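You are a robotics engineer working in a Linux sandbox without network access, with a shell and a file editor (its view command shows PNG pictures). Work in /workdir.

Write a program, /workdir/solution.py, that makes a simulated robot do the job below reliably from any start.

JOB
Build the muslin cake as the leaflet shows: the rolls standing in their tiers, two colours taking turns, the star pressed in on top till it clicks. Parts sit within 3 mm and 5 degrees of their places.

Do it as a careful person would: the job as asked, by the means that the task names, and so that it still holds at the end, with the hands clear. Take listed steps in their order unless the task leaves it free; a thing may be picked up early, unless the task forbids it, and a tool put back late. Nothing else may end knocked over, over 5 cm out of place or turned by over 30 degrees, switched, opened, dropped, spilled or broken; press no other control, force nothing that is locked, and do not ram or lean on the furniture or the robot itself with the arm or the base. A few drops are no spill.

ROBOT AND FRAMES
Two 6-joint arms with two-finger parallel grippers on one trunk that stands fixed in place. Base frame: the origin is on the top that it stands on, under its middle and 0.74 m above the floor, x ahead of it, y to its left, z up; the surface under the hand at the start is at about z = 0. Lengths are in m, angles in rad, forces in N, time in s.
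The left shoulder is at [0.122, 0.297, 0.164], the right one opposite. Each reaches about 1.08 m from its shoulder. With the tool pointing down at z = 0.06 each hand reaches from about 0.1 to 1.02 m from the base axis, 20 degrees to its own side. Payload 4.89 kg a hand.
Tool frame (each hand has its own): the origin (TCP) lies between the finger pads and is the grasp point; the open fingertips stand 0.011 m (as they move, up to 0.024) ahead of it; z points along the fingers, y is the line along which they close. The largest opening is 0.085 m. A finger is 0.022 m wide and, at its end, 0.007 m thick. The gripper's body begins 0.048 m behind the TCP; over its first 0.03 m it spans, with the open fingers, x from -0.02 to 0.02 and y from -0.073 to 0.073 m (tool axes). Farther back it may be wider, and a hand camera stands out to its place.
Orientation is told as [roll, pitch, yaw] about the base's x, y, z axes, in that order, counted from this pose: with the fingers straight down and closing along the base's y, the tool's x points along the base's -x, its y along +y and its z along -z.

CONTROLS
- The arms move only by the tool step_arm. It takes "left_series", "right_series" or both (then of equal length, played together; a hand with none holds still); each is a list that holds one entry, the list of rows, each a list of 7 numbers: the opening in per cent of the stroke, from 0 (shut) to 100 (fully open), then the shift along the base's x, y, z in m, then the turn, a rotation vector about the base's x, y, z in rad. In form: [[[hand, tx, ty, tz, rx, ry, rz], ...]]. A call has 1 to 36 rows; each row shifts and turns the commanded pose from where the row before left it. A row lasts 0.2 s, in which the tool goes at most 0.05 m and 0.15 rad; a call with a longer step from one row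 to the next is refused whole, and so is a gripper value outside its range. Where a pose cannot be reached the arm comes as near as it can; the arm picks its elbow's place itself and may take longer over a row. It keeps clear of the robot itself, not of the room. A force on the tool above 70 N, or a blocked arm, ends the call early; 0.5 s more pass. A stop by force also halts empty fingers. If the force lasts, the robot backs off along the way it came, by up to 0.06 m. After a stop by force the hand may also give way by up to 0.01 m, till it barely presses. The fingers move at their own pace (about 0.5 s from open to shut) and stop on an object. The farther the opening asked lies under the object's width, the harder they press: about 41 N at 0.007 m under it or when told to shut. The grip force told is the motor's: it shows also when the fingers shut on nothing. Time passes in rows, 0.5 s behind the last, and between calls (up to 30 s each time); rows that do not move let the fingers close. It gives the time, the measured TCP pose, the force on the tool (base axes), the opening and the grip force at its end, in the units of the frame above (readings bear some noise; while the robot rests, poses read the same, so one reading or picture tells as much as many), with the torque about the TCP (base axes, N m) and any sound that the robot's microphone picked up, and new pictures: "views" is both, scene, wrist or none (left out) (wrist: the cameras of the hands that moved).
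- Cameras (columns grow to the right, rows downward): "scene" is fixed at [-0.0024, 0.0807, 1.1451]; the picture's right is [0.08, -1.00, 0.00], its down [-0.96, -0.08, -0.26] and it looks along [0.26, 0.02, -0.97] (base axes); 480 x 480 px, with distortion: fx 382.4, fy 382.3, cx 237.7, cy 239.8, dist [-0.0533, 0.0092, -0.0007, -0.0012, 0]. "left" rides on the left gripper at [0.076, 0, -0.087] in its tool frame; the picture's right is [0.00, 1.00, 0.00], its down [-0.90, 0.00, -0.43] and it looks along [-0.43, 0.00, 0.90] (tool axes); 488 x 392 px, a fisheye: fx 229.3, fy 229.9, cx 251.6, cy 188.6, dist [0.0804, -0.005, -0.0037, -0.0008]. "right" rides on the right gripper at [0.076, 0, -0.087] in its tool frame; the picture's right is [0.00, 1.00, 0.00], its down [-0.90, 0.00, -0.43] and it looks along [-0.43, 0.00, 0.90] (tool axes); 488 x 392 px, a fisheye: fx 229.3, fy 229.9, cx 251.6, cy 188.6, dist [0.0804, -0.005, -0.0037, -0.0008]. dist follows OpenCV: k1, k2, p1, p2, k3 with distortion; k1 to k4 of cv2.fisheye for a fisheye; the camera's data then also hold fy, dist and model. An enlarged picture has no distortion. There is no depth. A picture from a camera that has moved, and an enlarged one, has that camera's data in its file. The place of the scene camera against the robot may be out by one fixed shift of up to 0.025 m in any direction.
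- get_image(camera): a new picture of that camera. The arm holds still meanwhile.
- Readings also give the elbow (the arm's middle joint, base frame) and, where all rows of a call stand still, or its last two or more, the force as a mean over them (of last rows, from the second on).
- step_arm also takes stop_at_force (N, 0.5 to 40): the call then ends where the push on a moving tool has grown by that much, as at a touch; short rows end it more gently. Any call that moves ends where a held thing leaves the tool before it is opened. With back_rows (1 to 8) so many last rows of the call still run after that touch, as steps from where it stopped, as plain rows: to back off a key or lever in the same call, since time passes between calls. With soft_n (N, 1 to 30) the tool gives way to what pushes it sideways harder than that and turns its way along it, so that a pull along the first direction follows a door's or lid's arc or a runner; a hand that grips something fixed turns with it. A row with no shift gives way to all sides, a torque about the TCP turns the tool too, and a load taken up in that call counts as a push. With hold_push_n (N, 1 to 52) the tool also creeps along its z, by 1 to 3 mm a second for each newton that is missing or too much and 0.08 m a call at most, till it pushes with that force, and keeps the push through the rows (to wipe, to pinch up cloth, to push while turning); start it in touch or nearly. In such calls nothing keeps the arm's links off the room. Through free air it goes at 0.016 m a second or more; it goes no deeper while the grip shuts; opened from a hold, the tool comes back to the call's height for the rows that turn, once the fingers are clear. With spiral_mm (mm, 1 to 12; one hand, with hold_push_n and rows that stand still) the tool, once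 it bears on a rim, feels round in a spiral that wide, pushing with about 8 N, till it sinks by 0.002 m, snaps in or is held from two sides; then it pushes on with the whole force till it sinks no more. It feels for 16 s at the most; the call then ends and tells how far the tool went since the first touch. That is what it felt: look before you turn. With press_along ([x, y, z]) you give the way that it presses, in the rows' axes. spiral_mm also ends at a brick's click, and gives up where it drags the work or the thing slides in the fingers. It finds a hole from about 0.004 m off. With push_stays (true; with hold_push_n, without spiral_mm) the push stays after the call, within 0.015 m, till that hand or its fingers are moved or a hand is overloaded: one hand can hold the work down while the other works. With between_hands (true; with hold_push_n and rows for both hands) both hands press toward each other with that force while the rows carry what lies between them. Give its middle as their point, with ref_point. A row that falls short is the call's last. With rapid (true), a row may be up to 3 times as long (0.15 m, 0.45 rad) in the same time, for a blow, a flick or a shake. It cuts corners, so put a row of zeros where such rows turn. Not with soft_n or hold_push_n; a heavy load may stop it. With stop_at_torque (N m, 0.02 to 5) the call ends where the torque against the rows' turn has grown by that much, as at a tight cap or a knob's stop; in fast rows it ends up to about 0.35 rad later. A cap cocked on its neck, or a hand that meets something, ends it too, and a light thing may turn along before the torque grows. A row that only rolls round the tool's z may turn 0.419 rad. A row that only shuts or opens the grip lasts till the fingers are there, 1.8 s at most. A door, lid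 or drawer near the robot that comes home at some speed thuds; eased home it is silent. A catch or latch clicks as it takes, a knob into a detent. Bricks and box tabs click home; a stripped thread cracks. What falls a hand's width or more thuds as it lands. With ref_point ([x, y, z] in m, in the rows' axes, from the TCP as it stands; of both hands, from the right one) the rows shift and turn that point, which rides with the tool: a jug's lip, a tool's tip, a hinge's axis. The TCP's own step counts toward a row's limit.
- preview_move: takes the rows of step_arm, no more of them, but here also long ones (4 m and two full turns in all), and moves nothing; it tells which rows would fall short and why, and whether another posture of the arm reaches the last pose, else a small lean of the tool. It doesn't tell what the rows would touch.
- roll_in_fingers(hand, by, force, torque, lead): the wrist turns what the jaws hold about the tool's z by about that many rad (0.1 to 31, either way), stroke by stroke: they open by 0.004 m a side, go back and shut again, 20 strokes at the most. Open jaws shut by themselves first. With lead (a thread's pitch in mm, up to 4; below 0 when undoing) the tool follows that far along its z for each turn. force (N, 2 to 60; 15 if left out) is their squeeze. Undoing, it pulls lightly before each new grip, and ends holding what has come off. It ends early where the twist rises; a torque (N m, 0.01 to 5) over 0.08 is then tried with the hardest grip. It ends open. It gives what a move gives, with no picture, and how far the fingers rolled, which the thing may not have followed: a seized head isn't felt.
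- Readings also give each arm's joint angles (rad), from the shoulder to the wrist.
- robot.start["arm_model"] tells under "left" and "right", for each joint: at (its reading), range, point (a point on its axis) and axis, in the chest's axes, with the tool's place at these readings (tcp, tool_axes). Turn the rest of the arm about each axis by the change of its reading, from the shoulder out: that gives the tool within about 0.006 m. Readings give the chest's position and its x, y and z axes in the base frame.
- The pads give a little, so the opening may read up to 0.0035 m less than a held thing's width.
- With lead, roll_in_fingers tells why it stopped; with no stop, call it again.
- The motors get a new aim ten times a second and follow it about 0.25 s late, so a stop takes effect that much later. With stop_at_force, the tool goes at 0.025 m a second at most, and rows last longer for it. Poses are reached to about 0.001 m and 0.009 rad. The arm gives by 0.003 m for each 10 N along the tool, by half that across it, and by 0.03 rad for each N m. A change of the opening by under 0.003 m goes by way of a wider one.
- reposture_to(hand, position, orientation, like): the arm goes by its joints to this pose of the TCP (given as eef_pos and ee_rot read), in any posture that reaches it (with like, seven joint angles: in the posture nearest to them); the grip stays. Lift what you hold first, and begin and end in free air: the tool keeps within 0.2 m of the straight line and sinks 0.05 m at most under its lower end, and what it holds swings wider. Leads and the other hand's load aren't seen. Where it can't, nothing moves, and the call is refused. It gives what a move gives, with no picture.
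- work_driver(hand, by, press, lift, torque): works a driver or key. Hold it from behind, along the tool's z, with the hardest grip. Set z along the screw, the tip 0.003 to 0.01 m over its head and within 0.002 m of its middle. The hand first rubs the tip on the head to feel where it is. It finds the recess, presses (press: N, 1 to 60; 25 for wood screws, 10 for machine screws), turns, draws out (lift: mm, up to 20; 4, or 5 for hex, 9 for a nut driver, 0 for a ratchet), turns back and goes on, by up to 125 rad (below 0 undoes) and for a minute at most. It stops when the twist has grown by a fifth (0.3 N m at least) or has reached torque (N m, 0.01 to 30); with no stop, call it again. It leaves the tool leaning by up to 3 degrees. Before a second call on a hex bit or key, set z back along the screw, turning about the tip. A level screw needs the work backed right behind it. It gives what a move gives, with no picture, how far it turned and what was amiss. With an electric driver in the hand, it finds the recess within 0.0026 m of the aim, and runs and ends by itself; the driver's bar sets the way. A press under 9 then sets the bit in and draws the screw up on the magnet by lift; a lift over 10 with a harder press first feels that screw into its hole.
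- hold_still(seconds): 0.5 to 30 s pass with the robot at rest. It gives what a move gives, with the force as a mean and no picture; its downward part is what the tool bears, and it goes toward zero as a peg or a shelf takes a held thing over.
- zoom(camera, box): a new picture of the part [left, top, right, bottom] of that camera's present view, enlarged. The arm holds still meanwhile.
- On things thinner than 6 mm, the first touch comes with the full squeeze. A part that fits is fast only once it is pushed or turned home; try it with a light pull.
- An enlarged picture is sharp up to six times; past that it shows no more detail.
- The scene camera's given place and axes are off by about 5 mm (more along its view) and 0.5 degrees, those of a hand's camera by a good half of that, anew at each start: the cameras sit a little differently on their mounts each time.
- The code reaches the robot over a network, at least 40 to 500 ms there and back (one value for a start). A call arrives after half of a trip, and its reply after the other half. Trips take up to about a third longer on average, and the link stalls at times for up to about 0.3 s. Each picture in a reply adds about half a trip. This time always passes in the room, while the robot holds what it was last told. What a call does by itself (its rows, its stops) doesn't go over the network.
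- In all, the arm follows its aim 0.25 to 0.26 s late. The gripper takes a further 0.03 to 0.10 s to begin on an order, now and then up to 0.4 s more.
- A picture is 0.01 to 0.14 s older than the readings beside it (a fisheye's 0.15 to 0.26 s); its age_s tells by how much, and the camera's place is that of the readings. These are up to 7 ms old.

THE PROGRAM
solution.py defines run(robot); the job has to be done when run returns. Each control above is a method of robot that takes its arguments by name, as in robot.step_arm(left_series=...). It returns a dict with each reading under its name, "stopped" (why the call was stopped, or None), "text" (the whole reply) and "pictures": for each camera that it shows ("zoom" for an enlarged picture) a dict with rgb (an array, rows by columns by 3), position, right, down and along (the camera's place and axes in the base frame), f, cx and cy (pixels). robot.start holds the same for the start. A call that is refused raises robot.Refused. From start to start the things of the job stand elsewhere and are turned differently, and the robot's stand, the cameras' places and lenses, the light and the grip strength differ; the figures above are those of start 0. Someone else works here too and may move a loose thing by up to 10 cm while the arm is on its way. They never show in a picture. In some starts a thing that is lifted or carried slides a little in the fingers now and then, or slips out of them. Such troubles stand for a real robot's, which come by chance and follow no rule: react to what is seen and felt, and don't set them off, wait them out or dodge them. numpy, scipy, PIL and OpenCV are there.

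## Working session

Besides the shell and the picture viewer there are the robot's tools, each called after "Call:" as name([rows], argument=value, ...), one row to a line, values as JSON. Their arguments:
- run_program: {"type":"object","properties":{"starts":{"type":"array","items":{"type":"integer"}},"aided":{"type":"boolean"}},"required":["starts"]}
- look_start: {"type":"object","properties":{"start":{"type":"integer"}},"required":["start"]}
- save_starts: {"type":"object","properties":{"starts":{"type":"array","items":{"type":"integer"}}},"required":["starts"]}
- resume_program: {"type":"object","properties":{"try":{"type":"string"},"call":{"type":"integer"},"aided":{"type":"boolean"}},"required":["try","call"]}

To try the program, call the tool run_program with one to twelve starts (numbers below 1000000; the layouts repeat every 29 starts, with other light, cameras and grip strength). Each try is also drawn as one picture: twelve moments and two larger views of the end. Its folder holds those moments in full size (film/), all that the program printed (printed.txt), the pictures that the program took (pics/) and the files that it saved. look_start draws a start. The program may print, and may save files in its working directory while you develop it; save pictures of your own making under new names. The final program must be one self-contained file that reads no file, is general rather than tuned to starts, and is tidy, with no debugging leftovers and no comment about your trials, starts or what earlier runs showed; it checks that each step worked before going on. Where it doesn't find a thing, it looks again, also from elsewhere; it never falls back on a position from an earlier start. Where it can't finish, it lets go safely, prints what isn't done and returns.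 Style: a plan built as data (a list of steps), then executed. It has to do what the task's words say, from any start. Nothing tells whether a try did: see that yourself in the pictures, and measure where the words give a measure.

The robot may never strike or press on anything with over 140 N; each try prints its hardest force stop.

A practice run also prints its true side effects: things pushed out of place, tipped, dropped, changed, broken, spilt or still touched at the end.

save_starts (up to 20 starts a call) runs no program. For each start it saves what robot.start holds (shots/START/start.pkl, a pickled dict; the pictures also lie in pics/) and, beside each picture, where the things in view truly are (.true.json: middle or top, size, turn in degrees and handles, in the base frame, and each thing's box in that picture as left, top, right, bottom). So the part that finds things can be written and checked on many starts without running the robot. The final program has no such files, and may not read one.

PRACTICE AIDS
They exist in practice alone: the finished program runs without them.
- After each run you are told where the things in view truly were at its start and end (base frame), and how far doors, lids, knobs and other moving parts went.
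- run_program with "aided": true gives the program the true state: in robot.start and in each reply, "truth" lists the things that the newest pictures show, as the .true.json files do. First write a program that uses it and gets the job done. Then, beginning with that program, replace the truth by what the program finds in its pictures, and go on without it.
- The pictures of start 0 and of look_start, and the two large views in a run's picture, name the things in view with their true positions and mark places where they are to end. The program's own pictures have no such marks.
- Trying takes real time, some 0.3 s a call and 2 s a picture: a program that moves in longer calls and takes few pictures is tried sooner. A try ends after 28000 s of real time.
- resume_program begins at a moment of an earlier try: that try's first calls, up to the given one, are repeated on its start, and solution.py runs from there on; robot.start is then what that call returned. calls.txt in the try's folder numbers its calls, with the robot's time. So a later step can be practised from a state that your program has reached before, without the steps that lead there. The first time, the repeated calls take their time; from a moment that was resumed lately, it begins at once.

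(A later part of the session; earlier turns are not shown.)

```bash
cd /workdir && cat src/70_lookout.py; diff -u src_029/50_arm.py src/50_arm.py; diff -u src_029/30_scan.py src/30_scan.py
```

```text
# ------------------------------------------------------------- looking round

# Outward angle, reach, roll and lean of the poses from which each arm surveys the table.
SURVEY = [(-1.2, 0.5, 0, -0.3), (-1.0, 0.3, 0, -0.3), (-0.4, 0.4, -1.5, -0.3), (-0.2, 0.4, -1.5, 0.7),
          (0.4, 0.33, 0, 0.35), (0.4, 0.4, 1.5, -0.3), (1.0, 0.5, 1.5, -0.3), (1.2, 0.5, 0, 0.7),
          (1.2, 0.5, -1.5, -0.3), (1.8, 0.3, -1.5, -0.3), (1.8, 0.3, -1.5, 0.35)]
# Reach, height, roll and lean of the poses from which it looks at both arms' feet without turning its shoulder.
FOOT_SURVEY = [(0.32, 0.35, -2.1, 0.0), (0.4, 0.27, -2.8, 0.0), (0.32, 0.35, 0.0, 0.0), (0.32, 0.35, 0.0, 0.7)]
SURVEY_HEIGHT = 0.33
TABLE = np.array([[-0.12, -1.15], [0.76, 1.15]])
# The score from which a find is kept clear of, and those from which it needs no closer look.
# White, yellow and gold things always get one.
LIKELY = 0.25
SURE = {"blue": 0.55, "green": 0.55, "pink": 0.55, "wood": 0.75}

Vantage = namedtuple("Vantage", "pose sight")


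class Lookout:
    """Finds the parts and keeps the room's list of them true."""

    def __init__(self, room):
        self.room = room
        self.arm = room.arms[0]
        self.first_views, self.refuted, self.searched, self.sweeps = {}, [], [], 0

    def vantages(self, point, distance, leans=(-0.25, 0.1, 0.45, 0.8)):
        """The arm and parking that can best look at a point, and the poses to look from."""
        room, choices = self.room, []
        ahead = CAMERA + distance * turn([0, 0.2 - CAMERA_DIP, 0])[:, 2]
        poses = [pose_with(ahead, point, yaw, lean) for yaw in np.arange(12) * np.pi / 6 for lean in leans]
        for arm in room.arms:
            parking = room.parkings(room.other(arm))[0]
            clearance = Clearance(room, arm, parking)
            found = [Vantage(pose, (point - pose.p - pose.axes @ CAMERA) / distance)
                     for pose in poses if clearance(pose, berth=0.04) > 0.005]
            choices.append((len(found) * (2 if arm is self.arm else 1), arm, parking, found))
        return sorted(choices, key=lambda choice: -choice[0])

    def tour(self, arm, parking, vantages, count, first=-UP):
        """Visits a few vantages that differ most, beginning with the one that looks most nearly along first."""
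        def marks(vantage):
            return np.r_[vantage.sight, 0.25 * heading(vantage.pose.yaw)]

        def merit(vantage):
            effort = 0.03 * abs(wrap(vantage.pose.yaw - arm.pose.yaw))
            if not visited:
                return vantage.sight @ first - effort
            return min(np.linalg.norm(marks(vantage) - marks(other)) for other in visited) - effort

        visited, left = [], list(vantages)
        if not left or not self.room.make_way(arm, parking):
            return
        self.arm = arm
        while left and len(visited) < count:
            vantage = left.pop(np.argmax([merit(each) for each in left]))
            if self.room.try_travel(arm, vantage.pose):
                visited.append(vantage)
                yield arm

    def visit(self, point, distance, count, first=-UP, **choice):
        for farther in (1.0, 1.35, 1.8):
            _, arm, parking, vantages = self.vantages(point, farther * distance, **choice)[0]
            if len(vantages) >= 2 * count:
                break
        return self.tour(arm, parking, vantages, count, first)

    def overlay(self, views, low, high):
        """A scan of each arm's views, with all that is known by now about its camera."""
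        return Scan([View(view.picture, arm.mount, arm.tint, view.robot, view.parts)
                     for arm in views for view in views[arm]], low, high)

    def check_feet(self):
        """Looks round the arms' feet before they first turn: a shoulder would hit a tall part there."""
        room = self.room
        outward = {arm: -arm.side * arm.facing_in(arm.pose) for arm in room.arms}
        self.first_views = {arm: [] for arm in room.arms}
        for station, arm in itertools.product(FOOT_SURVEY, room.arms):
            room.try_travel(arm, arm.station(outward[arm], *station))
            self.first_views[arm].append(room.look(arm))
        for arm in room.arms:
            arm.tint = table_tint(self.first_views[arm])
        room.doubtful = [claim for arm in room.arms
                         for claim in self.claims(self.overlay(self.first_views, arm.base - 0.3, arm.base + 0.3))
                         if claim.score > LIKELY and apart(claim.middle, arm.base) < 0.25]

    def sweep(self):
        """Pictures of the whole table, for each arm's camera; each time from other places."""
        room, views = self.room, {}
        change, self.sweeps = (0.0, 1.0, -0.8)[self.sweeps % 3], self.sweeps + 1
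        for arm in room.arms:
            room.park(arm)
        for arm in room.arms:
            views[arm] = self.first_views.pop(arm, [])
            for outward, reach, roll, lean in SURVEY[::-1]:
                pose = arm.station(outward + 0.2 * change, reach + 0.04 * change,
                                   SURVEY_HEIGHT + 0.04 * (len(room.cake) > 13), roll, lean)
                if room.try_travel(arm, pose):
                    views[arm].append(room.look(arm))
            room.park(arm)
            arm.tint = table_tint(views[arm])
        return views

    def survey(self):
        """Looks over the whole table; the first time, it also finds how the cameras sit."""
        room, views = self.room, self.sweep()
        if not room.leaflets or not all(arm.mount.any() for arm in room.arms):
            scan = self.overlay(views, *TABLE)
            room.leaflets = scan.leaflets()
            room.wall = max([edge + 0.19 for edge, _, _ in room.leaflets] or [room.wall])
            claims = self.sift(scan)
            self.calibrate([thing for thing in self.likeliest(claims, room.loose) if isinstance(thing.shape, Tray)])
        self.take_stock(self.overlay(views, *TABLE))

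    def calibrate(self, trays):
        """Finds how each camera sits on its hand, from several views of one of these trays."""
        for arm in self.room.arms:
            choices = [(min(len(vantages), 30) * tray.score * np.sqrt(tray.shape.radius), tray, parking, vantages)
                       for tray in trays
                       for _, each, parking, vantages in self.vantages(tray.along(0.04), 0.25) if each is arm]
            for _, tray, parking, vantages in sorted(choices, key=lambda choice: -choice[0]):
                if arm.mount.any():
                    break
                views = [self.room.zoom(arm, tray.along(tray.shape.rim_top), tray.shape.rim_out + 0.025)
                         for _ in self.tour(arm, parking, vantages, 5)]
                mount, miss = fit_mount(views, tray)
                if miss < 1.1:
                    arm.mount = mount

    def claims(self, scan):
        """What looks like a part and is neither robot, leaflet nor cake."""
        room = self.room

        def possible(claim):
            x, y, _ = claim.middle
            return (all(apart(claim.middle, arm.base) > 0.08 for arm in room.arms) and np.hypot(x, y) > 0.055
                    and all(x < edge or abs(y - middle) > LEAFLET_WIDTH / 2 for edge, middle, _ in room.leaflets)
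                    and x < room.wall - 0.03 and not any(claim.overlaps(part) for part in room.cake))

        return [claim for claim in scan.claims() if possible(claim)]

    def lacking(self, claim, known):
        """Whether a part of this kind is still unaccounted for, and the place is not taken."""
        count = next(count for *kind, count in KIT if tuple(kind) == claim.kind)
        held = [arm.load for arm in self.room.arms if arm.load]
        same = [thing for thing in known + held + self.room.cake if thing.kind == claim.kind]
        return len(same) < count and not any(claim.overlaps(thing) for thing in known)

    def likeliest(self, claims, known=()):
        known = list(known)
        for claim in claims:
            if self.lacking(claim, known):
                known.append(claim)
        return known

    def presume(self, known, claims):
        """Counts on the known parts, and keeps clear of whatever is likely to be one of the others."""
        likeliest = self.likeliest(claims, known)
        self.room.loose = known
        self.room.doubtful = [claim for claim in claims
                              if (claim.score > LIKELY or claim in likeliest) and self.lacking(claim, known)]

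    def sift(self, scan):
        """Counts on what a scan shows plainly. Gives all that may be a part, the most promising first."""
        room, claims = self.room, self.claims(scan)

        def matches(a, b):
            return a.kind == b.kind and a.upright == b.upright and apart(a.middle, b.middle) < 0.008

        def refuted(claim):
            return any(matches(claim, old) for old in self.refuted)

        def promise(claim):
            remote = min([apart(claim.middle, thing.middle) for thing in known + room.cake], default=0.0)
            return claim.score - 0.5 * max(remote - 0.2, 0) - 0.15 * refuted(claim)

        believed = [thing for thing in room.loose if thing.sure]
        known = [thing for thing in believed
                 if not scan.covers(thing.middle) or any(matches(claim, thing) for claim in claims)]
        known = self.likeliest([claim for claim in claims if claim.upright and not refuted(claim)
                                and claim.score > SURE.get(claim.colour, np.inf)], known)
        claims += [thing for thing in believed if thing not in known]
        claims += [thing for thing in room.doubtful if thing.tall and not scan.covers(thing.middle)]
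        claims.sort(key=promise, reverse=True)
        self.presume(known, claims)
        return claims

    def take_stock(self, scan):
        """Replaces what was believed about the scanned area; whatever is doubtful gets a closer look."""
        room, claims = self.room, self.sift(scan)
        for check, patience in ((self.standing, 6), (self.lying, 3)):
            misses = Counter()
            for claim in claims:
                if misses[claim.kind] < patience and self.lacking(claim, room.loose):
                    found = check(claim)
                    if found:
                        self.presume(self.likeliest([found], room.loose), claims)
                    else:
                        misses[claim.kind] += 1
                        self.refuted.append(claim)
        room.loose = [replace(thing, sure=True) for thing in room.loose]
        room.doubtful = [claim for claim in room.doubtful if claim.tall]
        inside = ((room.clutter[:, :2] > (scan.x.min(), scan.y.min()))
                  & (room.clutter[:, :2] < (scan.x.max(), scan.y.max()))).all(1)
        clutter = [cell for cell in scan.clutter()
                   if all(apart(cell, (x, y)) > radius + 0.02
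                          for thing in room.loose + room.cake for x, y, radius, _ in thing.pillars())]
        room.clutter = np.vstack([room.clutter[~inside], np.reshape(clutter, (-1, 4))])

    def star_views(self, star):
        visits = self.visit(star.middle, 0.22, 2, heading(0) - UP, leans=(-0.25, 0.1))
        return [self.room.zoom(arm, star.middle, 0.05 if star.upright else 0.07) for arm in visits]

    def standing(self, claim):
        """The part as a close look shows it, if it stands upright there."""
        thing = claim.stood()
        if claim.shape is STAR:
            views = self.star_views(thing)
            return fit_star(views, thing) if len(views) == 2 else None
        for arm in self.visit(thing.top, 0.24, 1):
            view = self.room.zoom(arm, thing.top, thing.shape.radius + 0.035)
            return fit_roll(view, thing, 0.03) if isinstance(thing.shape, Roll) else fit_tray(view, thing, 0.02)
        return None

    def lying(self, claim):
        """The part as close looks show it, if it lies there or, being a tray, rests there at a slant."""
        if isinstance(claim.shape, Tray):
            views = (self.room.zoom(arm, claim.top, claim.shape.radius + 0.045)
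                     for arm in self.visit(claim.top, 0.24, 6, leans=(-0.4, -0.1)))
            return next(filter(None, (fit_propped_tray(view, claim) for view in views)), None)
        thing = claim.laid(bearing(claim.axis))
        if claim.shape is STAR:
            views = self.star_views(thing)
            return fit_lying_star(views, thing) if len(views) == 2 else None
        for sight in (thing.axis, -thing.axis, thing.side):
            for arm in self.visit(thing.middle, 0.25, 1, sight - 0.5 * UP, leans=(-0.6, -0.4)):
                found = fit_lying_roll(self.room.zoom(arm, thing.middle, 0.075), thing)
                if found:
                    return found
        return None

    def stray(self, kind):
        """A missing part that shows by its colour alone near a place of trouble; or None.
        So does one that has fallen against something."""
        room = self.room
        claims = [claim for claim in self.refuted if claim.kind == kind and not claim.upright
                  and self.lacking(claim, room.loose) and any(apart(claim.middle, at) < 0.2 for at in self.searched)]
        for claim in sorted(claims, key=lambda claim: -claim.score)[:3]:
            self.refuted.remove(claim)
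            views = [room.zoom(arm, claim.middle, 0.07) for arm in self.visit(claim.middle, 0.25, 3)]
            middle = Scan(views, claim.middle - 0.04, claim.middle + 0.04).lump(claim.colour) if views else None
            if middle is not None:
                return claim.moved((middle - claim.middle) * [1, 1, 0])
        return None

    def look_round(self, place):
        """Takes stock of the table round a place. A tall part that stood there may have been moved either way."""
        room, point = self.room, place * [1, 1, 0]
        self.searched.append(point)
        room.doubtful += [thing.moved(shift) for thing in room.loose if thing.tall and apart(thing.middle, place) < 0.01
                          for shift in search_pattern(0.035)]
        views = [room.look(arm) for arm in self.visit(point, 0.36, 4, leans=(-0.1, 0.2, 0.45))]
        if len(views) > 1:
            self.take_stock(Scan(views, point - 0.16, point + 0.16))
--- src_029/50_arm.py	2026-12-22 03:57:51.320609463 +0000
+++ src/50_arm.py	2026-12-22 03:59:34.864715110 +0000
@@ -99,6 +99,11 @@
         self.follow(straight(self.pose, self.pose.shifted(by), 0.003), stop_at_force=force, soft_n=1.5)
         self.aim_p, self.aim_axes = self.p, self.axes
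 
+    def drag(self, by):
+        """Moves by so much while pressing lightly on what lies under the fingertips."""
+        self.follow(straight(self.pose, self.pose.shifted(by), 0.003), hold_push_n=TOUCH, press_along=[0, 0, -1])
+        self.aim_p, self.aim_axes = self.p, self.axes
+
     def settle(self, pose, point, tolerance):
         """Corrects the aim till a point of the tool is over where this pose puts it."""
         for share in (0.9, 0.7, 0.5, 0.5):
--- src_029/30_scan.py	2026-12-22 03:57:51.320438237 +0000
+++ src/30_scan.py	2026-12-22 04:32:00.593233403 +0000
@@ -107,6 +107,11 @@
             claim.score -= 0.7 * max(busy[(distance > 0.01) & (distance < 0.035)].mean() - 0.15, 0)
         return sorted((claim for claim in claims if claim.score > 0.15), key=lambda claim: -claim.score)
 
+    def lump(self, colour):
+        """The middle of the body of this colour that all views agree on; or None."""
+        points = np.vstack([self.level(z)[self.plane(colour, z) > 0.6] for z in (0.01, 0.02, 0.03)])
+        return points.mean(0) if len(points) * CELL ** 2 > 0.0003 else None
+
     def clutter(self):
         """Low pillars over whatever is not bare table."""
         cells = self.level(0.01)[2::5, 2::5][cv2.blur(self.plane("clutter", 0.01), (5, 5))[2::5, 2::5] > 0.4]
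```

```bash
cd /workdir && sed -n 595,660p runs/032_start73/log.txt | cut -c1-170; echo ......; sed -n 715,765p runs/032_start73/log.txt | cut -c1-170; cat dev.py | head -70
```

```text
    mv 491 r 9 P([320.0, 109.2, 159.8],4.71,0.10) err [0.2, 1.5, -0.4] [1, -1, 0] F [0.0, 0.6, 0.6] w 28.3    
    pic 492 right zoom
    mv 494 r 18 P([299.6, 128.2, 161.1],0.52,-0.25) err [1.3, 0.3, -1.6] [-4, 2, 2] F [-0.4, -0.2, -0.3] w 28.3    
    pic 495 right zoom
    mv 497 r 17 P([340.4, 128.2, 161.1],2.62,-0.25) err [1.2, 0.5, -1.6] [2, -1, -2] F [-0.7, 0.0, 0.0] w 28.3    
    pic 498 right zoom
  stray -> <star [266.3, 137.0, 10.1] ax[57.2, 0.0] s0.42> 1.1s 
    mv 501 r 47 P([181.7, -843.9, 420.0],-1.60,0.00) err [1.3, -0.3, -1.3] [5, 1, 1] F [-0.6, 0.1, -0.9] w 28.3    
    mv 503 l 31 P([319.8, 137.0, 111.0],0.00,0.00) err [-0.6, 0.6, -0.5] [-5, -2, 2] F [-0.4, -0.1, -0.3] w 0.0    
    mv 504 l 19 P([319.8, 137.0, 28.0],0.00,0.00) err [-0.6, 1.1, 42.3] [-5, -2, 2] F [1.1, 0.2, 0.6] w 0.0  stop_at_force stopped in row 11 (left hand): F  
    mv 505 l 12 P([349.2, 138.1, 70.3],0.00,-0.00) err [-0.2, 0.8, 1.4] [3, -1, 0] F [0.4, -0.3, 0.8] w 0.0  hold_push_n press_along   
    mv 506 l 5 P([349.0, 138.9, 131.7],0.00,-0.00) err [-0.5, 1.0, -0.2] [3, -2, 0] F [1.0, 0.5, 0.2] w 0.0    
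    mv 508 l 30 P([181.7, 843.5, 420.0],1.60,0.00) err [-0.8, -0.1, 0.9] [-4, -4, 1] F [0.2, 0.1, 0.6] w 0.0    
    mv 510 r 34 P([334.8, 96.0, 259.3],4.71,0.20) err [2.4, 0.9, -2.2] [2, 0, 0] F [0.7, 0.7, 0.7] w 28.3    
    pic 511 right wide
    mv 513 r 25 P([334.8, 99.6, 259.8],1.57,-0.10) err [1.4, 1.5, -1.0] [-4, 1, 0] F [-0.5, 0.0, 0.2] w 28.3    
    pic 514 right wide
    mv 516 r 21 P([386.7, 227.0, 241.1],1.05,0.45) err [1.8, 0.3, -1.0] [-4, -1, -2] F [0.8, -0.1, 0.8] w 28.3    
    pic 517 right wide
    mv 519 r 22 P([297.3, 137.0, 259.8],0.00,-0.10) err [2.8, 1.2, -1.0] [0, 4, 3] F [-0.6, -0.2, -0.2] w 28.3    
    pic 520 right wide
    mv 522 r 7 P([332.9, 169.5, 181.7],0.00,-0.25) err [1.2, 1.1, -2.7] [-2, 5, 3] F [0.1, 0.7, -0.3] w 28.3    
    pic 523 right zoom
    mv 525 r 25 P([351.6, 169.5, 181.7],3.14,-0.25) err [1.5, 1.2, -1.0] [7, -4, 0] F [0.8, -0.4, -0.5] w 28.3    
    pic 526 right zoom
  fit_star <star [342.3, 169.5, 0.0] ax[0.0, 0.0] s0.74> -> None 2.2s 
    mv 528 r 28 P([332.9, 169.5, 134.7],0.00,-0.25) err [1.0, 1.0, -1.8] [-2, 6, 0] F [-0.3, -1.1, 0.6] w 28.3    
    pic 529 right zoom
    mv 531 r 25 P([351.6, 169.5, 134.7],3.14,-0.25) err [2.0, 1.1, -1.4] [3, -6, -2] F [0.5, -0.5, 0.1] w 28.3    
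    pic 532 right zoom
  fit_star <star [288.8, 169.5, 10.1] ax[57.2, 0.0] s0.74> -> <star [294.8, 193.9, 10.2] ax[51.9, -24.1] s0.89> 2.0s 
  fit_star <star [294.8, 193.9, 10.1] ax[51.9, -24.1] s0.89> -> <star [294.8, 193.9, 10.1] ax[51.9, -24.1] s0.89> 1.9s 
  draw_out <star [266.3, 137.0, 10.1] ax[57.2, 0.0] s0.42> -> None 16.1s 
    mv 535 r 50 P([181.7, -843.9, 420.0],-1.60,0.00) err [1.8, 0.9, 0.2] [9, 3, 3] F [0.0, -0.3, -0.1] w 28.3    
  choose -> (<star [294.8, 193.9, 10.1] ax[51.9, -24.1] s0.89>, M(-13.1,left,park[181.7, -843.9, 420.0],P([350.6, 168.0, 25.5],-0.43,0.00),None)) 0.6s 
    mv 538 l 31 P([350.6, 168.0, 64.3],-0.43,0.00) err [-1.4, -0.1, 2.3] [-1, 4, 0] F [-0.4, 0.1, 0.0] w 62.0    
    mv 539 l 3 P([350.6, 168.0, 38.3],-0.43,0.00) err [-0.2, -0.7, 1.2] [-1, 3, 0] F [-0.1, -0.1, -0.3] w 62.0    
    mv 540 l 5 P([350.6, 168.0, 25.5],-0.43,0.00) err [0.5, -1.1, -0.1] [-1, 3, 0] F [-0.4, -0.6, 0.0] w 62.0  stop_at_force   
    mv 541 l 1 P([350.6, 168.0, 25.5],-0.43,0.00) err [0.5, -1.1, -0.1] [-1, 3, 0] F [-1.0, -0.4, 0.6] w 48.5    
    mv 542 l 3 P([350.6, 168.0, 37.5],-0.43,0.00) err [0.5, -0.8, 1.1] [-1, 3, 0] F [-0.1, 0.2, 0.3] w 48.5 G20   
    mv 543 l 4 P([350.6, 168.0, 76.3],-0.43,0.00) err [0.0, 0.1, 1.5] [-1, 3, 0] F [-0.2, -0.3, 0.5] w 48.5 G21   
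    mv 545 l 19 P([160.7, 49.9, 55.9],4.80,-0.06) err [-0.3, 0.8, 1.8] [-2, 4, 1] F [0.0, 0.0, -0.2] w 48.5 G21   
    mv 546 l 12 P([160.7, 49.9, 5.9],-1.48,-0.06) err [0.5, -0.2, 19.4] [0, 5, 1] F [0.6, 0.2, 0.3] w 48.5 G21 stop_at_force stopped in row 9 (left hand): F  
    mv 547 l 1 P([161.2, 49.7, 25.3],-1.48,-0.06) err [-0.1, 0.0, -0.2] [-3, -4, 1] F [0.3, -0.5, 0.7] w 53.9    
    mv 548 l 5 P([161.1, 50.5, 38.0],-1.48,-0.06) err [-0.1, 0.8, 0.2] [-3, -4, 1] F [0.5, -0.8, -0.7] w 53.9  stop_at_force   
    mv 549 l 3 P([161.0, 52.1, 64.0],-1.48,-0.06) err [-0.1, 0.7, 0.5] [-3, -4, 1] F [-0.1, 0.4, -0.1] w 53.9    
    mv 551 l 39 P([181.7, 843.5, 420.0],1.60,0.00) err [1.0, -74.4, 1.3] [-5, 2, -82] F [0.4, -1.6, 0.0] w 53.9    
    mv 553 l 5 P([181.7, 843.5, 420.0],1.60,0.00) err [1.1, -2.8, -0.7] [5, 2, 2] F [-0.1, 0.1, 0.5] w 53.9    
  choose -> (<star [155.2, 110.8, 10.1] ax[5.1, -56.9] s0.89>, M(-5.9,right,park[181.7, 843.5, 420.0],P([161.3, 42.4, 25.5],-1.48,0.80),None)) 0.9s 
    mv 557 r 38 P([164.4, 8.7, 58.4],-1.48,0.80) err [0.5, 1.1, 0.4] [3, -2, 6] F [0.1, 0.6, 0.5] w 62.0    
    mv 558 r 3 P([162.7, 27.3, 40.3],-1.48,0.80) err [1.3, 1.2, -0.6] [3, -2, 4] F [0.0, -0.3, 0.5] w 62.0    
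    mv 559 r 1 P([161.5, 26.2, 40.3],-1.48,0.80) err [1.4, 1.5, -0.3] [5, -2, 4] F [0.3, -0.3, 0.1] w 62.0    
    mv 560 r 6 P([160.2, 41.4, 25.5],-1.48,0.80) err [1.8, 0.9, -0.1] [3, -2, 4] F [0.3, -0.2, -0.1] w 62.0  stop_at_force   
    mv 561 r 1 P([160.2, 41.4, 25.5],-1.48,0.80) err [1.8, 0.8, -0.0] [3, -2, 4] F [-0.1, 0.4, 0.3] w 48.7    
    mv 562 r 3 P([160.2, 41.4, 37.5],-1.48,0.80) err [2.2, 1.8, -0.4] [3, -2, 4] F [-0.6, 0.5, -0.4] w 48.7 G20   
    mv 563 r 4 P([164.4, 8.7, 70.4],-1.48,0.80) err [1.7, 1.5, -0.4] [5, -2, 4] F [-0.6, 0.3, 0.3] w 48.7 G21   
    mv 565 r 31 P([468.4, -124.5, 97.8],4.28,-0.83) err [2.5, 1.3, -0.4] [10, 4, -3] F [0.4, 0.2, 0.3] w 48.7 G21   
    mv 566 r 12 P([468.4, -124.5, 47.8],-2.01,-0.83) err [2.3, 1.6, 20.1] [10, 4, -3] F [-0.7, 0.5, -0.3] w 48.7 G21 stop_at_force stopped in row 9 (right hand): F  
    mv 567 r 1 P([470.7, -122.9, 67.9],-2.01,-0.83) err [-0.1, 0.0, 0.2] [0, 0, 1] F [0.2, -0.1, 0.8] w 53.2    
    mv 568 r 6 P([477.3, -108.9, 82.2],-2.01,-0.83) err [-0.8, 0.2, 0.4] [1, 0, 1] F [0.0, -0.3, 0.5] w 53.2  stop_at_force   
    mv 569 r 3 P([485.3, -91.6, 99.8],-2.01,-0.83) err [-1.2, -0.8, 0.4] [1, 0, 1] F [0.2, 0.8, 0.0] w 53.2    
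  choose -> (<star [460.0, -142.5, 0.0] ax[-0.0, -0.0] s0.89>, M(10.1,right,park[181.7, 843.5, 420.0],P([460.0, -142.5, 65.2],2.71,0.00),(1.57, 0.0))) 0.3s 
    mv 573 r 45 P([460.0, -142.5, 133.2],2.71,0.00) err [-0.2, -2.0, 0.5] [-3, 4, -3] F [0.1, 0.4, 0.1] w 24.4    
    pic 574 right zoom
  fit_star <star [460.0, -142.5, 0.0] ax[-0.0, -0.0] s0.89> -> <star [462.0, -139.5, 0.0] ax[-0.0, -0.0] s0.91> 0.7s 
    mv 575 r 3 P([462.0, -139.5, 107.2],2.71,0.00) err [-0.4, -0.8, 1.0] [-3, 4, -3] F [-0.7, -0.8, -0.5] w 24.4    
......
  choose -> None 0.5s 
  stray -> None 0.0s 
    mv 638 l 9 P([390.2, 370.3, 111.0],0.00,0.00) err [0.1, 0.2, 0.4] [-4, 0, -4] F [0.3, -0.6, 0.0] w 0.0    
    mv 639 l 19 P([390.2, 370.3, 28.0],0.00,0.00) err [-0.1, -0.5, 7.8] [-4, 0, -4] F [0.0, -0.6, 0.7] w 0.0  stop_at_force stopped in row 18 (left hand): F  
    mv 640 l 22 P([390.9, 429.8, 35.8],-0.00,0.00) err [-0.8, -0.9, -6.4] [-4, 0, 0] F [-0.9, 0.4, 0.8] w 0.0  hold_push_n press_along   
    mv 641 l 5 P([390.1, 428.9, 89.4],-0.00,0.00) err [-0.3, 0.5, -1.1] [6, -4, 0] F [-0.9, 0.0, 0.7] w 0.0    
    mv 643 l 10 P([431.6, 400.3, 259.3],0.00,0.20) err [0.2, 0.5, 0.4] [9, 1, 1] F [0.2, 0.8, -0.2] w 0.0    
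    pic 644 left wide
    mv 646 l 25 P([428.0, 400.3, 259.8],3.14,-0.10) err [-1.0, -0.2, -0.5] [-2, -2, 7] F [0.0, 0.4, -0.3] w 0.0    
    pic 647 left wide
    mv 650 l 44 P([300.6, 348.3, 241.1],3.67,0.45) err [-2.6, -0.4, -1.4] [-1, -3, 1] F [-1.0, -0.5, -0.3] w 0.0    
    pic 651 left wide
    mv 653 l 12 P([390.6, 437.7, 259.8],-1.57,-0.10) err [-0.9, 1.5, -0.2] [1, -5, 2] F [-0.4, 0.1, -0.4] w 0.0    
    pic 654 left wide
    mv 656 l 17 P([383.7, 380.3, 181.7],0.00,-0.25) err [-1.2, -0.1, -0.5] [7, 2, 4] F [-0.1, -0.6, -0.9] w 0.0    
    pic 657 left zoom
    mv 659 l 25 P([402.4, 380.3, 181.7],3.14,-0.25) err [-1.7, 0.7, -1.0] [-2, -2, 1] F [0.4, 0.3, 0.0] w 0.0    
    pic 660 left zoom
  fit_star <star [393.1, 380.3, 0.0] ax[0.0, 0.0] s0.73> -> None 2.4s 
    mv 662 l 28 P([383.7, 380.3, 134.7],0.00,-0.25) err [-0.5, -0.4, -0.8] [5, 2, 1] F [0.4, -0.1, 0.5] w 0.0    
    pic 663 left zoom
    mv 665 l 25 P([402.4, 380.3, 134.7],3.14,-0.25) err [-0.8, 0.5, -0.1] [-7, 0, 3] F [-0.4, -0.3, -1.7] w 0.0    
    pic 666 left zoom
  fit_star <star [339.6, 380.3, 10.1] ax[57.2, 0.0] s0.73> -> <star [342.0, 358.4, 10.7] ax[52.7, 22.2] s0.89> 2.2s 
  fit_star <star [418.9, 425.0, 10.1] ax[-29.6, -48.9] s0.89> -> <star [418.5, 424.8, 10.5] ax[-29.4, -49.0] s0.91> 2.4s 
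  draw_out <star [417.5, 416.2, 10.3] ax[-29.2, -49.1] s0.91> -> None 14.8s 
  choose -> (<star [418.5, 424.8, 10.5] ax[-29.4, -49.0] s0.91>, M(-12.0,left,park[181.7, -843.9, 420.0],P([383.5, 366.3, 25.9],1.03,-0.75),None)) 0.9s 
    mv 669 l 22 P([367.2, 339.2, 59.8],1.03,-0.75) err [-0.8, -0.5, 0.4] [2, 5, 5] F [-0.1, -0.5, 0.6] w 61.2    
    mv 670 l 3 P([376.3, 354.4, 40.8],1.03,-0.75) err [-0.8, 0.3, -1.2] [0, 6, 7] F [0.2, -1.2, 0.6] w 61.2    
    mv 671 l 1 P([377.0, 354.0, 40.8],1.03,-0.75) err [-0.6, -0.0, -1.1] [2, 5, 5] F [-0.5, -0.2, 0.3] w 61.2    
    mv 672 l 6 P([384.2, 366.0, 25.9],1.03,-0.75) err [-0.7, -0.3, -0.5] [2, 5, 7] F [0.4, -0.2, 0.3] w 61.2  stop_at_force   
    mv 673 l 1 P([384.2, 366.0, 25.9],1.03,-0.75) err [-0.7, -0.3, -0.5] [2, 5, 5] F [-0.6, 0.4, 0.0] w 48.8    
    mv 674 l 3 P([384.2, 366.0, 37.9],1.03,-0.75) err [-0.8, -0.1, -0.7] [2, 5, 5] F [0.3, -0.5, -0.1] w 48.8 G20   
    mv 675 l 4 P([367.2, 339.2, 71.8],1.03,-0.75) err [0.3, 0.7, 0.2] [2, 5, 7] F [-0.6, 0.5, 0.0] w 48.8 G21   
    mv 677 l 23 P([169.9, 74.1, 97.6],1.03,0.89) err [-1.6, -1.3, -0.0] [-1, 4, -1] F [0.0, -1.0, -0.3] w 48.8 G20   
    mv 678 l 12 P([169.9, 74.1, 47.6],1.03,0.89) err [-1.5, 0.1, 20.1] [-1, 4, -1] F [-0.4, -0.2, 0.6] w 48.8 G21 stop_at_force stopped in row 8 (left hand): F  
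    mv 679 l 1 P([168.4, 74.2, 67.7],1.03,0.89) err [0.0, 0.0, 0.0] [1, 2, 0] F [0.3, -0.5, 0.6] w 52.0    
    mv 680 l 6 P([176.6, 87.8, 80.5],1.03,0.89) err [0.4, -0.5, 0.3] [1, 2, 0] F [-1.6, -0.5, 0.2] w 52.0  stop_at_force   
    mv 681 l 3 P([187.0, 105.1, 96.9],1.03,0.89) err [0.9, -0.9, 1.0] [1, 2, 0] F [-0.9, 0.0, 0.2] w 52.0    
  choose -> (<star [160.0, 57.5, 0.0] ax[0.0, -0.0] s0.91>, M(10.2,left,park[181.7, -843.9, 420.0],P([160.0, 57.5, 65.2],-0.53,0.00),(4.71, 0.0))) 0.2s 
    mv 684 l 16 P([160.0, 57.5, 133.2],-0.53,0.00) err [0.5, -0.2, 1.2] [7, -6, 0] F [-0.2, 0.5, 1.3] w 23.5    
    pic 685 left zoom
  fit_star <star [160.0, 57.5, 0.0] ax[0.0, -0.0] s0.91> -> <star [158.8, 57.9, 0.0] ax[0.0, -0.0] s0.95> 0.7s 
    mv 686 l 3 P([158.8, 57.9, 107.2],-0.53,0.00) err [1.2, -0.0, 0.6] [8, -5, 2] F [0.3, -0.9, 0.1] w 23.5    
    mv 687 l 1 P([157.7, 58.0, 107.2],-0.53,0.00) err [1.2, 0.2, 0.5] [8, -5, 2] F [0.3, 0.4, -0.3] w 23.5    
    mv 688 l 10 P([157.7, 58.0, 65.2],-0.53,0.00) err [1.2, 0.3, 0.5] [8, -5, 2] F [0.0, 0.4, 0.8] w 23.5  stop_at_force   
    mv 689 l 1 P([157.7, 58.0, 65.2],-0.53,0.00) err [1.2, 0.3, 0.5] [8, -5, 2] F [1.2, 1.1, 0.0] w 10.1    
    mv 690 l 3 P([157.7, 58.0, 77.2],-0.53,0.00) err [0.8, -0.3, -0.4] [6, -4, 2] F [0.8, 0.6, -1.1] w 10.1 G17   
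    mv 691 l 6 P([158.8, 57.9, 145.2],-0.53,0.00) err [0.3, 0.1, -0.1] [8, -5, 2] F [0.3, -0.7, -0.4] w 10.1 G17   
RESULT star tip True
== star board clock 1407.5 1198.1 cpu 214 wall 1189


# ---- development wrapper
import time, pickle, traceback
LOG=open('log.txt','w'); T0=time.process_time()
def log(*a,**k): print(*a,file=LOG,flush=True,**k)
def mm(v): return np.round(np.asarray(v,float)*1e3,1).tolist()
def show(x):
    if isinstance(x,Thing): return f"<{x} {mm(x.foot)} ax{np.round(np.degrees(x.axis[:2]),1).tolist()} s{x.score:.2f}>"
    if isinstance(x,Pose): return f"P({mm(x.p)},{x.yaw:.2f},{x.lean:.2f})"
    if isinstance(x,Move): return f"M({x.merit*1e3:.1f},{x.arm.name},park{mm(x.parking.p)},{show(x.grip)},{x.seat and (round(float(x.seat.yaw),2),x.seat.offset)})"
    if isinstance(x,(tuple,list)): return '('+', '.join(show(y) for y in x[:25])+')'
    if isinstance(x,np.ndarray): return str(mm(x))
    return str(x)[:60]
TRUTH=[[],None]
def true(t):
    if not isinstance(t,Thing) or not TRUTH[0]: return ''
    x=min(TRUTH[0],key=lambda x:np.linalg.norm(x['centre']-t.middle)+5*abs(x['size'][2]-t.shape.height)*0)
    d=t.middle-x['centre']; A=TRUTH[1]
    return f"T{mm(d)} cam{mm([d@heading(A),d@heading(A+np.pi/2)])} tilt {x['tilt']} yaw {x['yaw']}"+(f" {x['name']} {x['size']}" if t.shape is STAR or np.linalg.norm(d)>.01 else '')
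def trace(owner,name,args=()):
    f=owner[name] if isinstance(owner,dict) else getattr(owner,name)
    def g(*a,**k):
        t=time.process_time(); r=f(*a,**k); log(' ',name,*[show(a[i]) for i in args],'->',show(r),'%.1fs'%(time.process_time()-t),true(r or a[1]) if args else ''); return r
    if isinstance(owner,dict): owner[name]=g
    else: setattr(owner,name,g)
for n in ('fit_shifted_roll','fit_shifted_star','fit_roll','fit_tray','fit_star','fit_lying_roll','fit_mount'): trace(globals(),n,(1,))
trace(Builder,'choose')
_follow=Arm.follow
def follow(self,poses,**o):
    try: return _follow(self,poses,**o)
    finally:
        g=poses[-1]; r=self.reply
        log('    mv',NCALL[0],self.name[0],len(poses),show(g),'err',mm(self.p-g.p),np.round(turn_between(g.axes,self.axes)*1e3).astype(int).tolist(),'F',np.round(self.force,1).tolist(),'w',mm(self.width),'G%.0f'%r[self.name+'_grip_force'] if self.load else '',*o,(r['stopped'] or '').replace('the force on the tool changed by as much as was asked','F').split('; the commanded')[0],{k:v for k,v in r.items() if not k.startswith(('left','right','chest','stopped in')) and k not in('text','pictures','stopped','clock','truth')} or '', r['text'].replace('\n',' | ') if 'spiral_mm' in o else '')
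Arm.follow=follow
_attempt=Builder.attempt
def attempt(self,step):
    log('==',step.words,'clock',self.room.arms[0].reply.get('clock'),self.room.arms[1].reply.get('clock'),'cpu %.0f'%(time.process_time()-T0),'wall %.0f'%(time.time()-W0))
    r=_attempt(self,step)
    if step.action is Builder.turn_pattern: log('phase',self.phase)
    if step.shape is None: log('loose',*[show(t) for t in self.room.loose+self.room.cake],sep='\n   '); log('leaflets',self.room.leaflets,len(self.room.clutter))
    return r
Builder.attempt=attempt
_init=Setback.__init__
def init(self,*a): _init(self,*a); log('!! SETBACK',a)
Setback.__init__=init
PICS=[]
_view=Room.view
def view(self,arm,picture,without=None):
    v=_view(self,arm,picture,without); log('    pic',NCALL[0],arm.name,'zoom' if not v.fisheye else 'wide')
    PICS.append(dict(call=NCALL[0],arm=arm.name,pic=dict(picture,rgb=cv2.imencode('.png',picture['rgb'])[1]),mount=arm.mount,tint=arm.tint,robot=v.robot,parts=[(t.shape.name,t.colour,t.foot,t.axis) for t in v.parts],p=arm.p,axes=arm.axes,load=arm.load and (arm.load.shape.name,arm.load.colour,arm.load.foot,arm.load.axis),truth=TRUTH[0]))
    return v
Room.view=view
NCALL=[0]
class Counting:
    def __init__(self,r): self.r=r
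    def __getattr__(self,n):
        f=getattr(self.r,n)
        if n in('start','Refused'): return f
        def g(**k):
            NCALL[0]+=1; r=f(**k)
            if r.get('truth') is not None and r.get('pictures'): TRUTH[:]=[r['truth'] if isinstance(r['truth'],list) else r['truth']['things'],bearing(list(r['pictures'].values())[0]['along'])]
            if n=='preview_move' and 'short' in r['text']: log('    preview',r['text'][-230:])
            return r
        return g
_run=run
def run(robot):
    global W0; W0=time.time()
    try: _run(Counting(robot))
    except BaseException: log(traceback.format_exc()); print(traceback.format_exc()[-600:])
```

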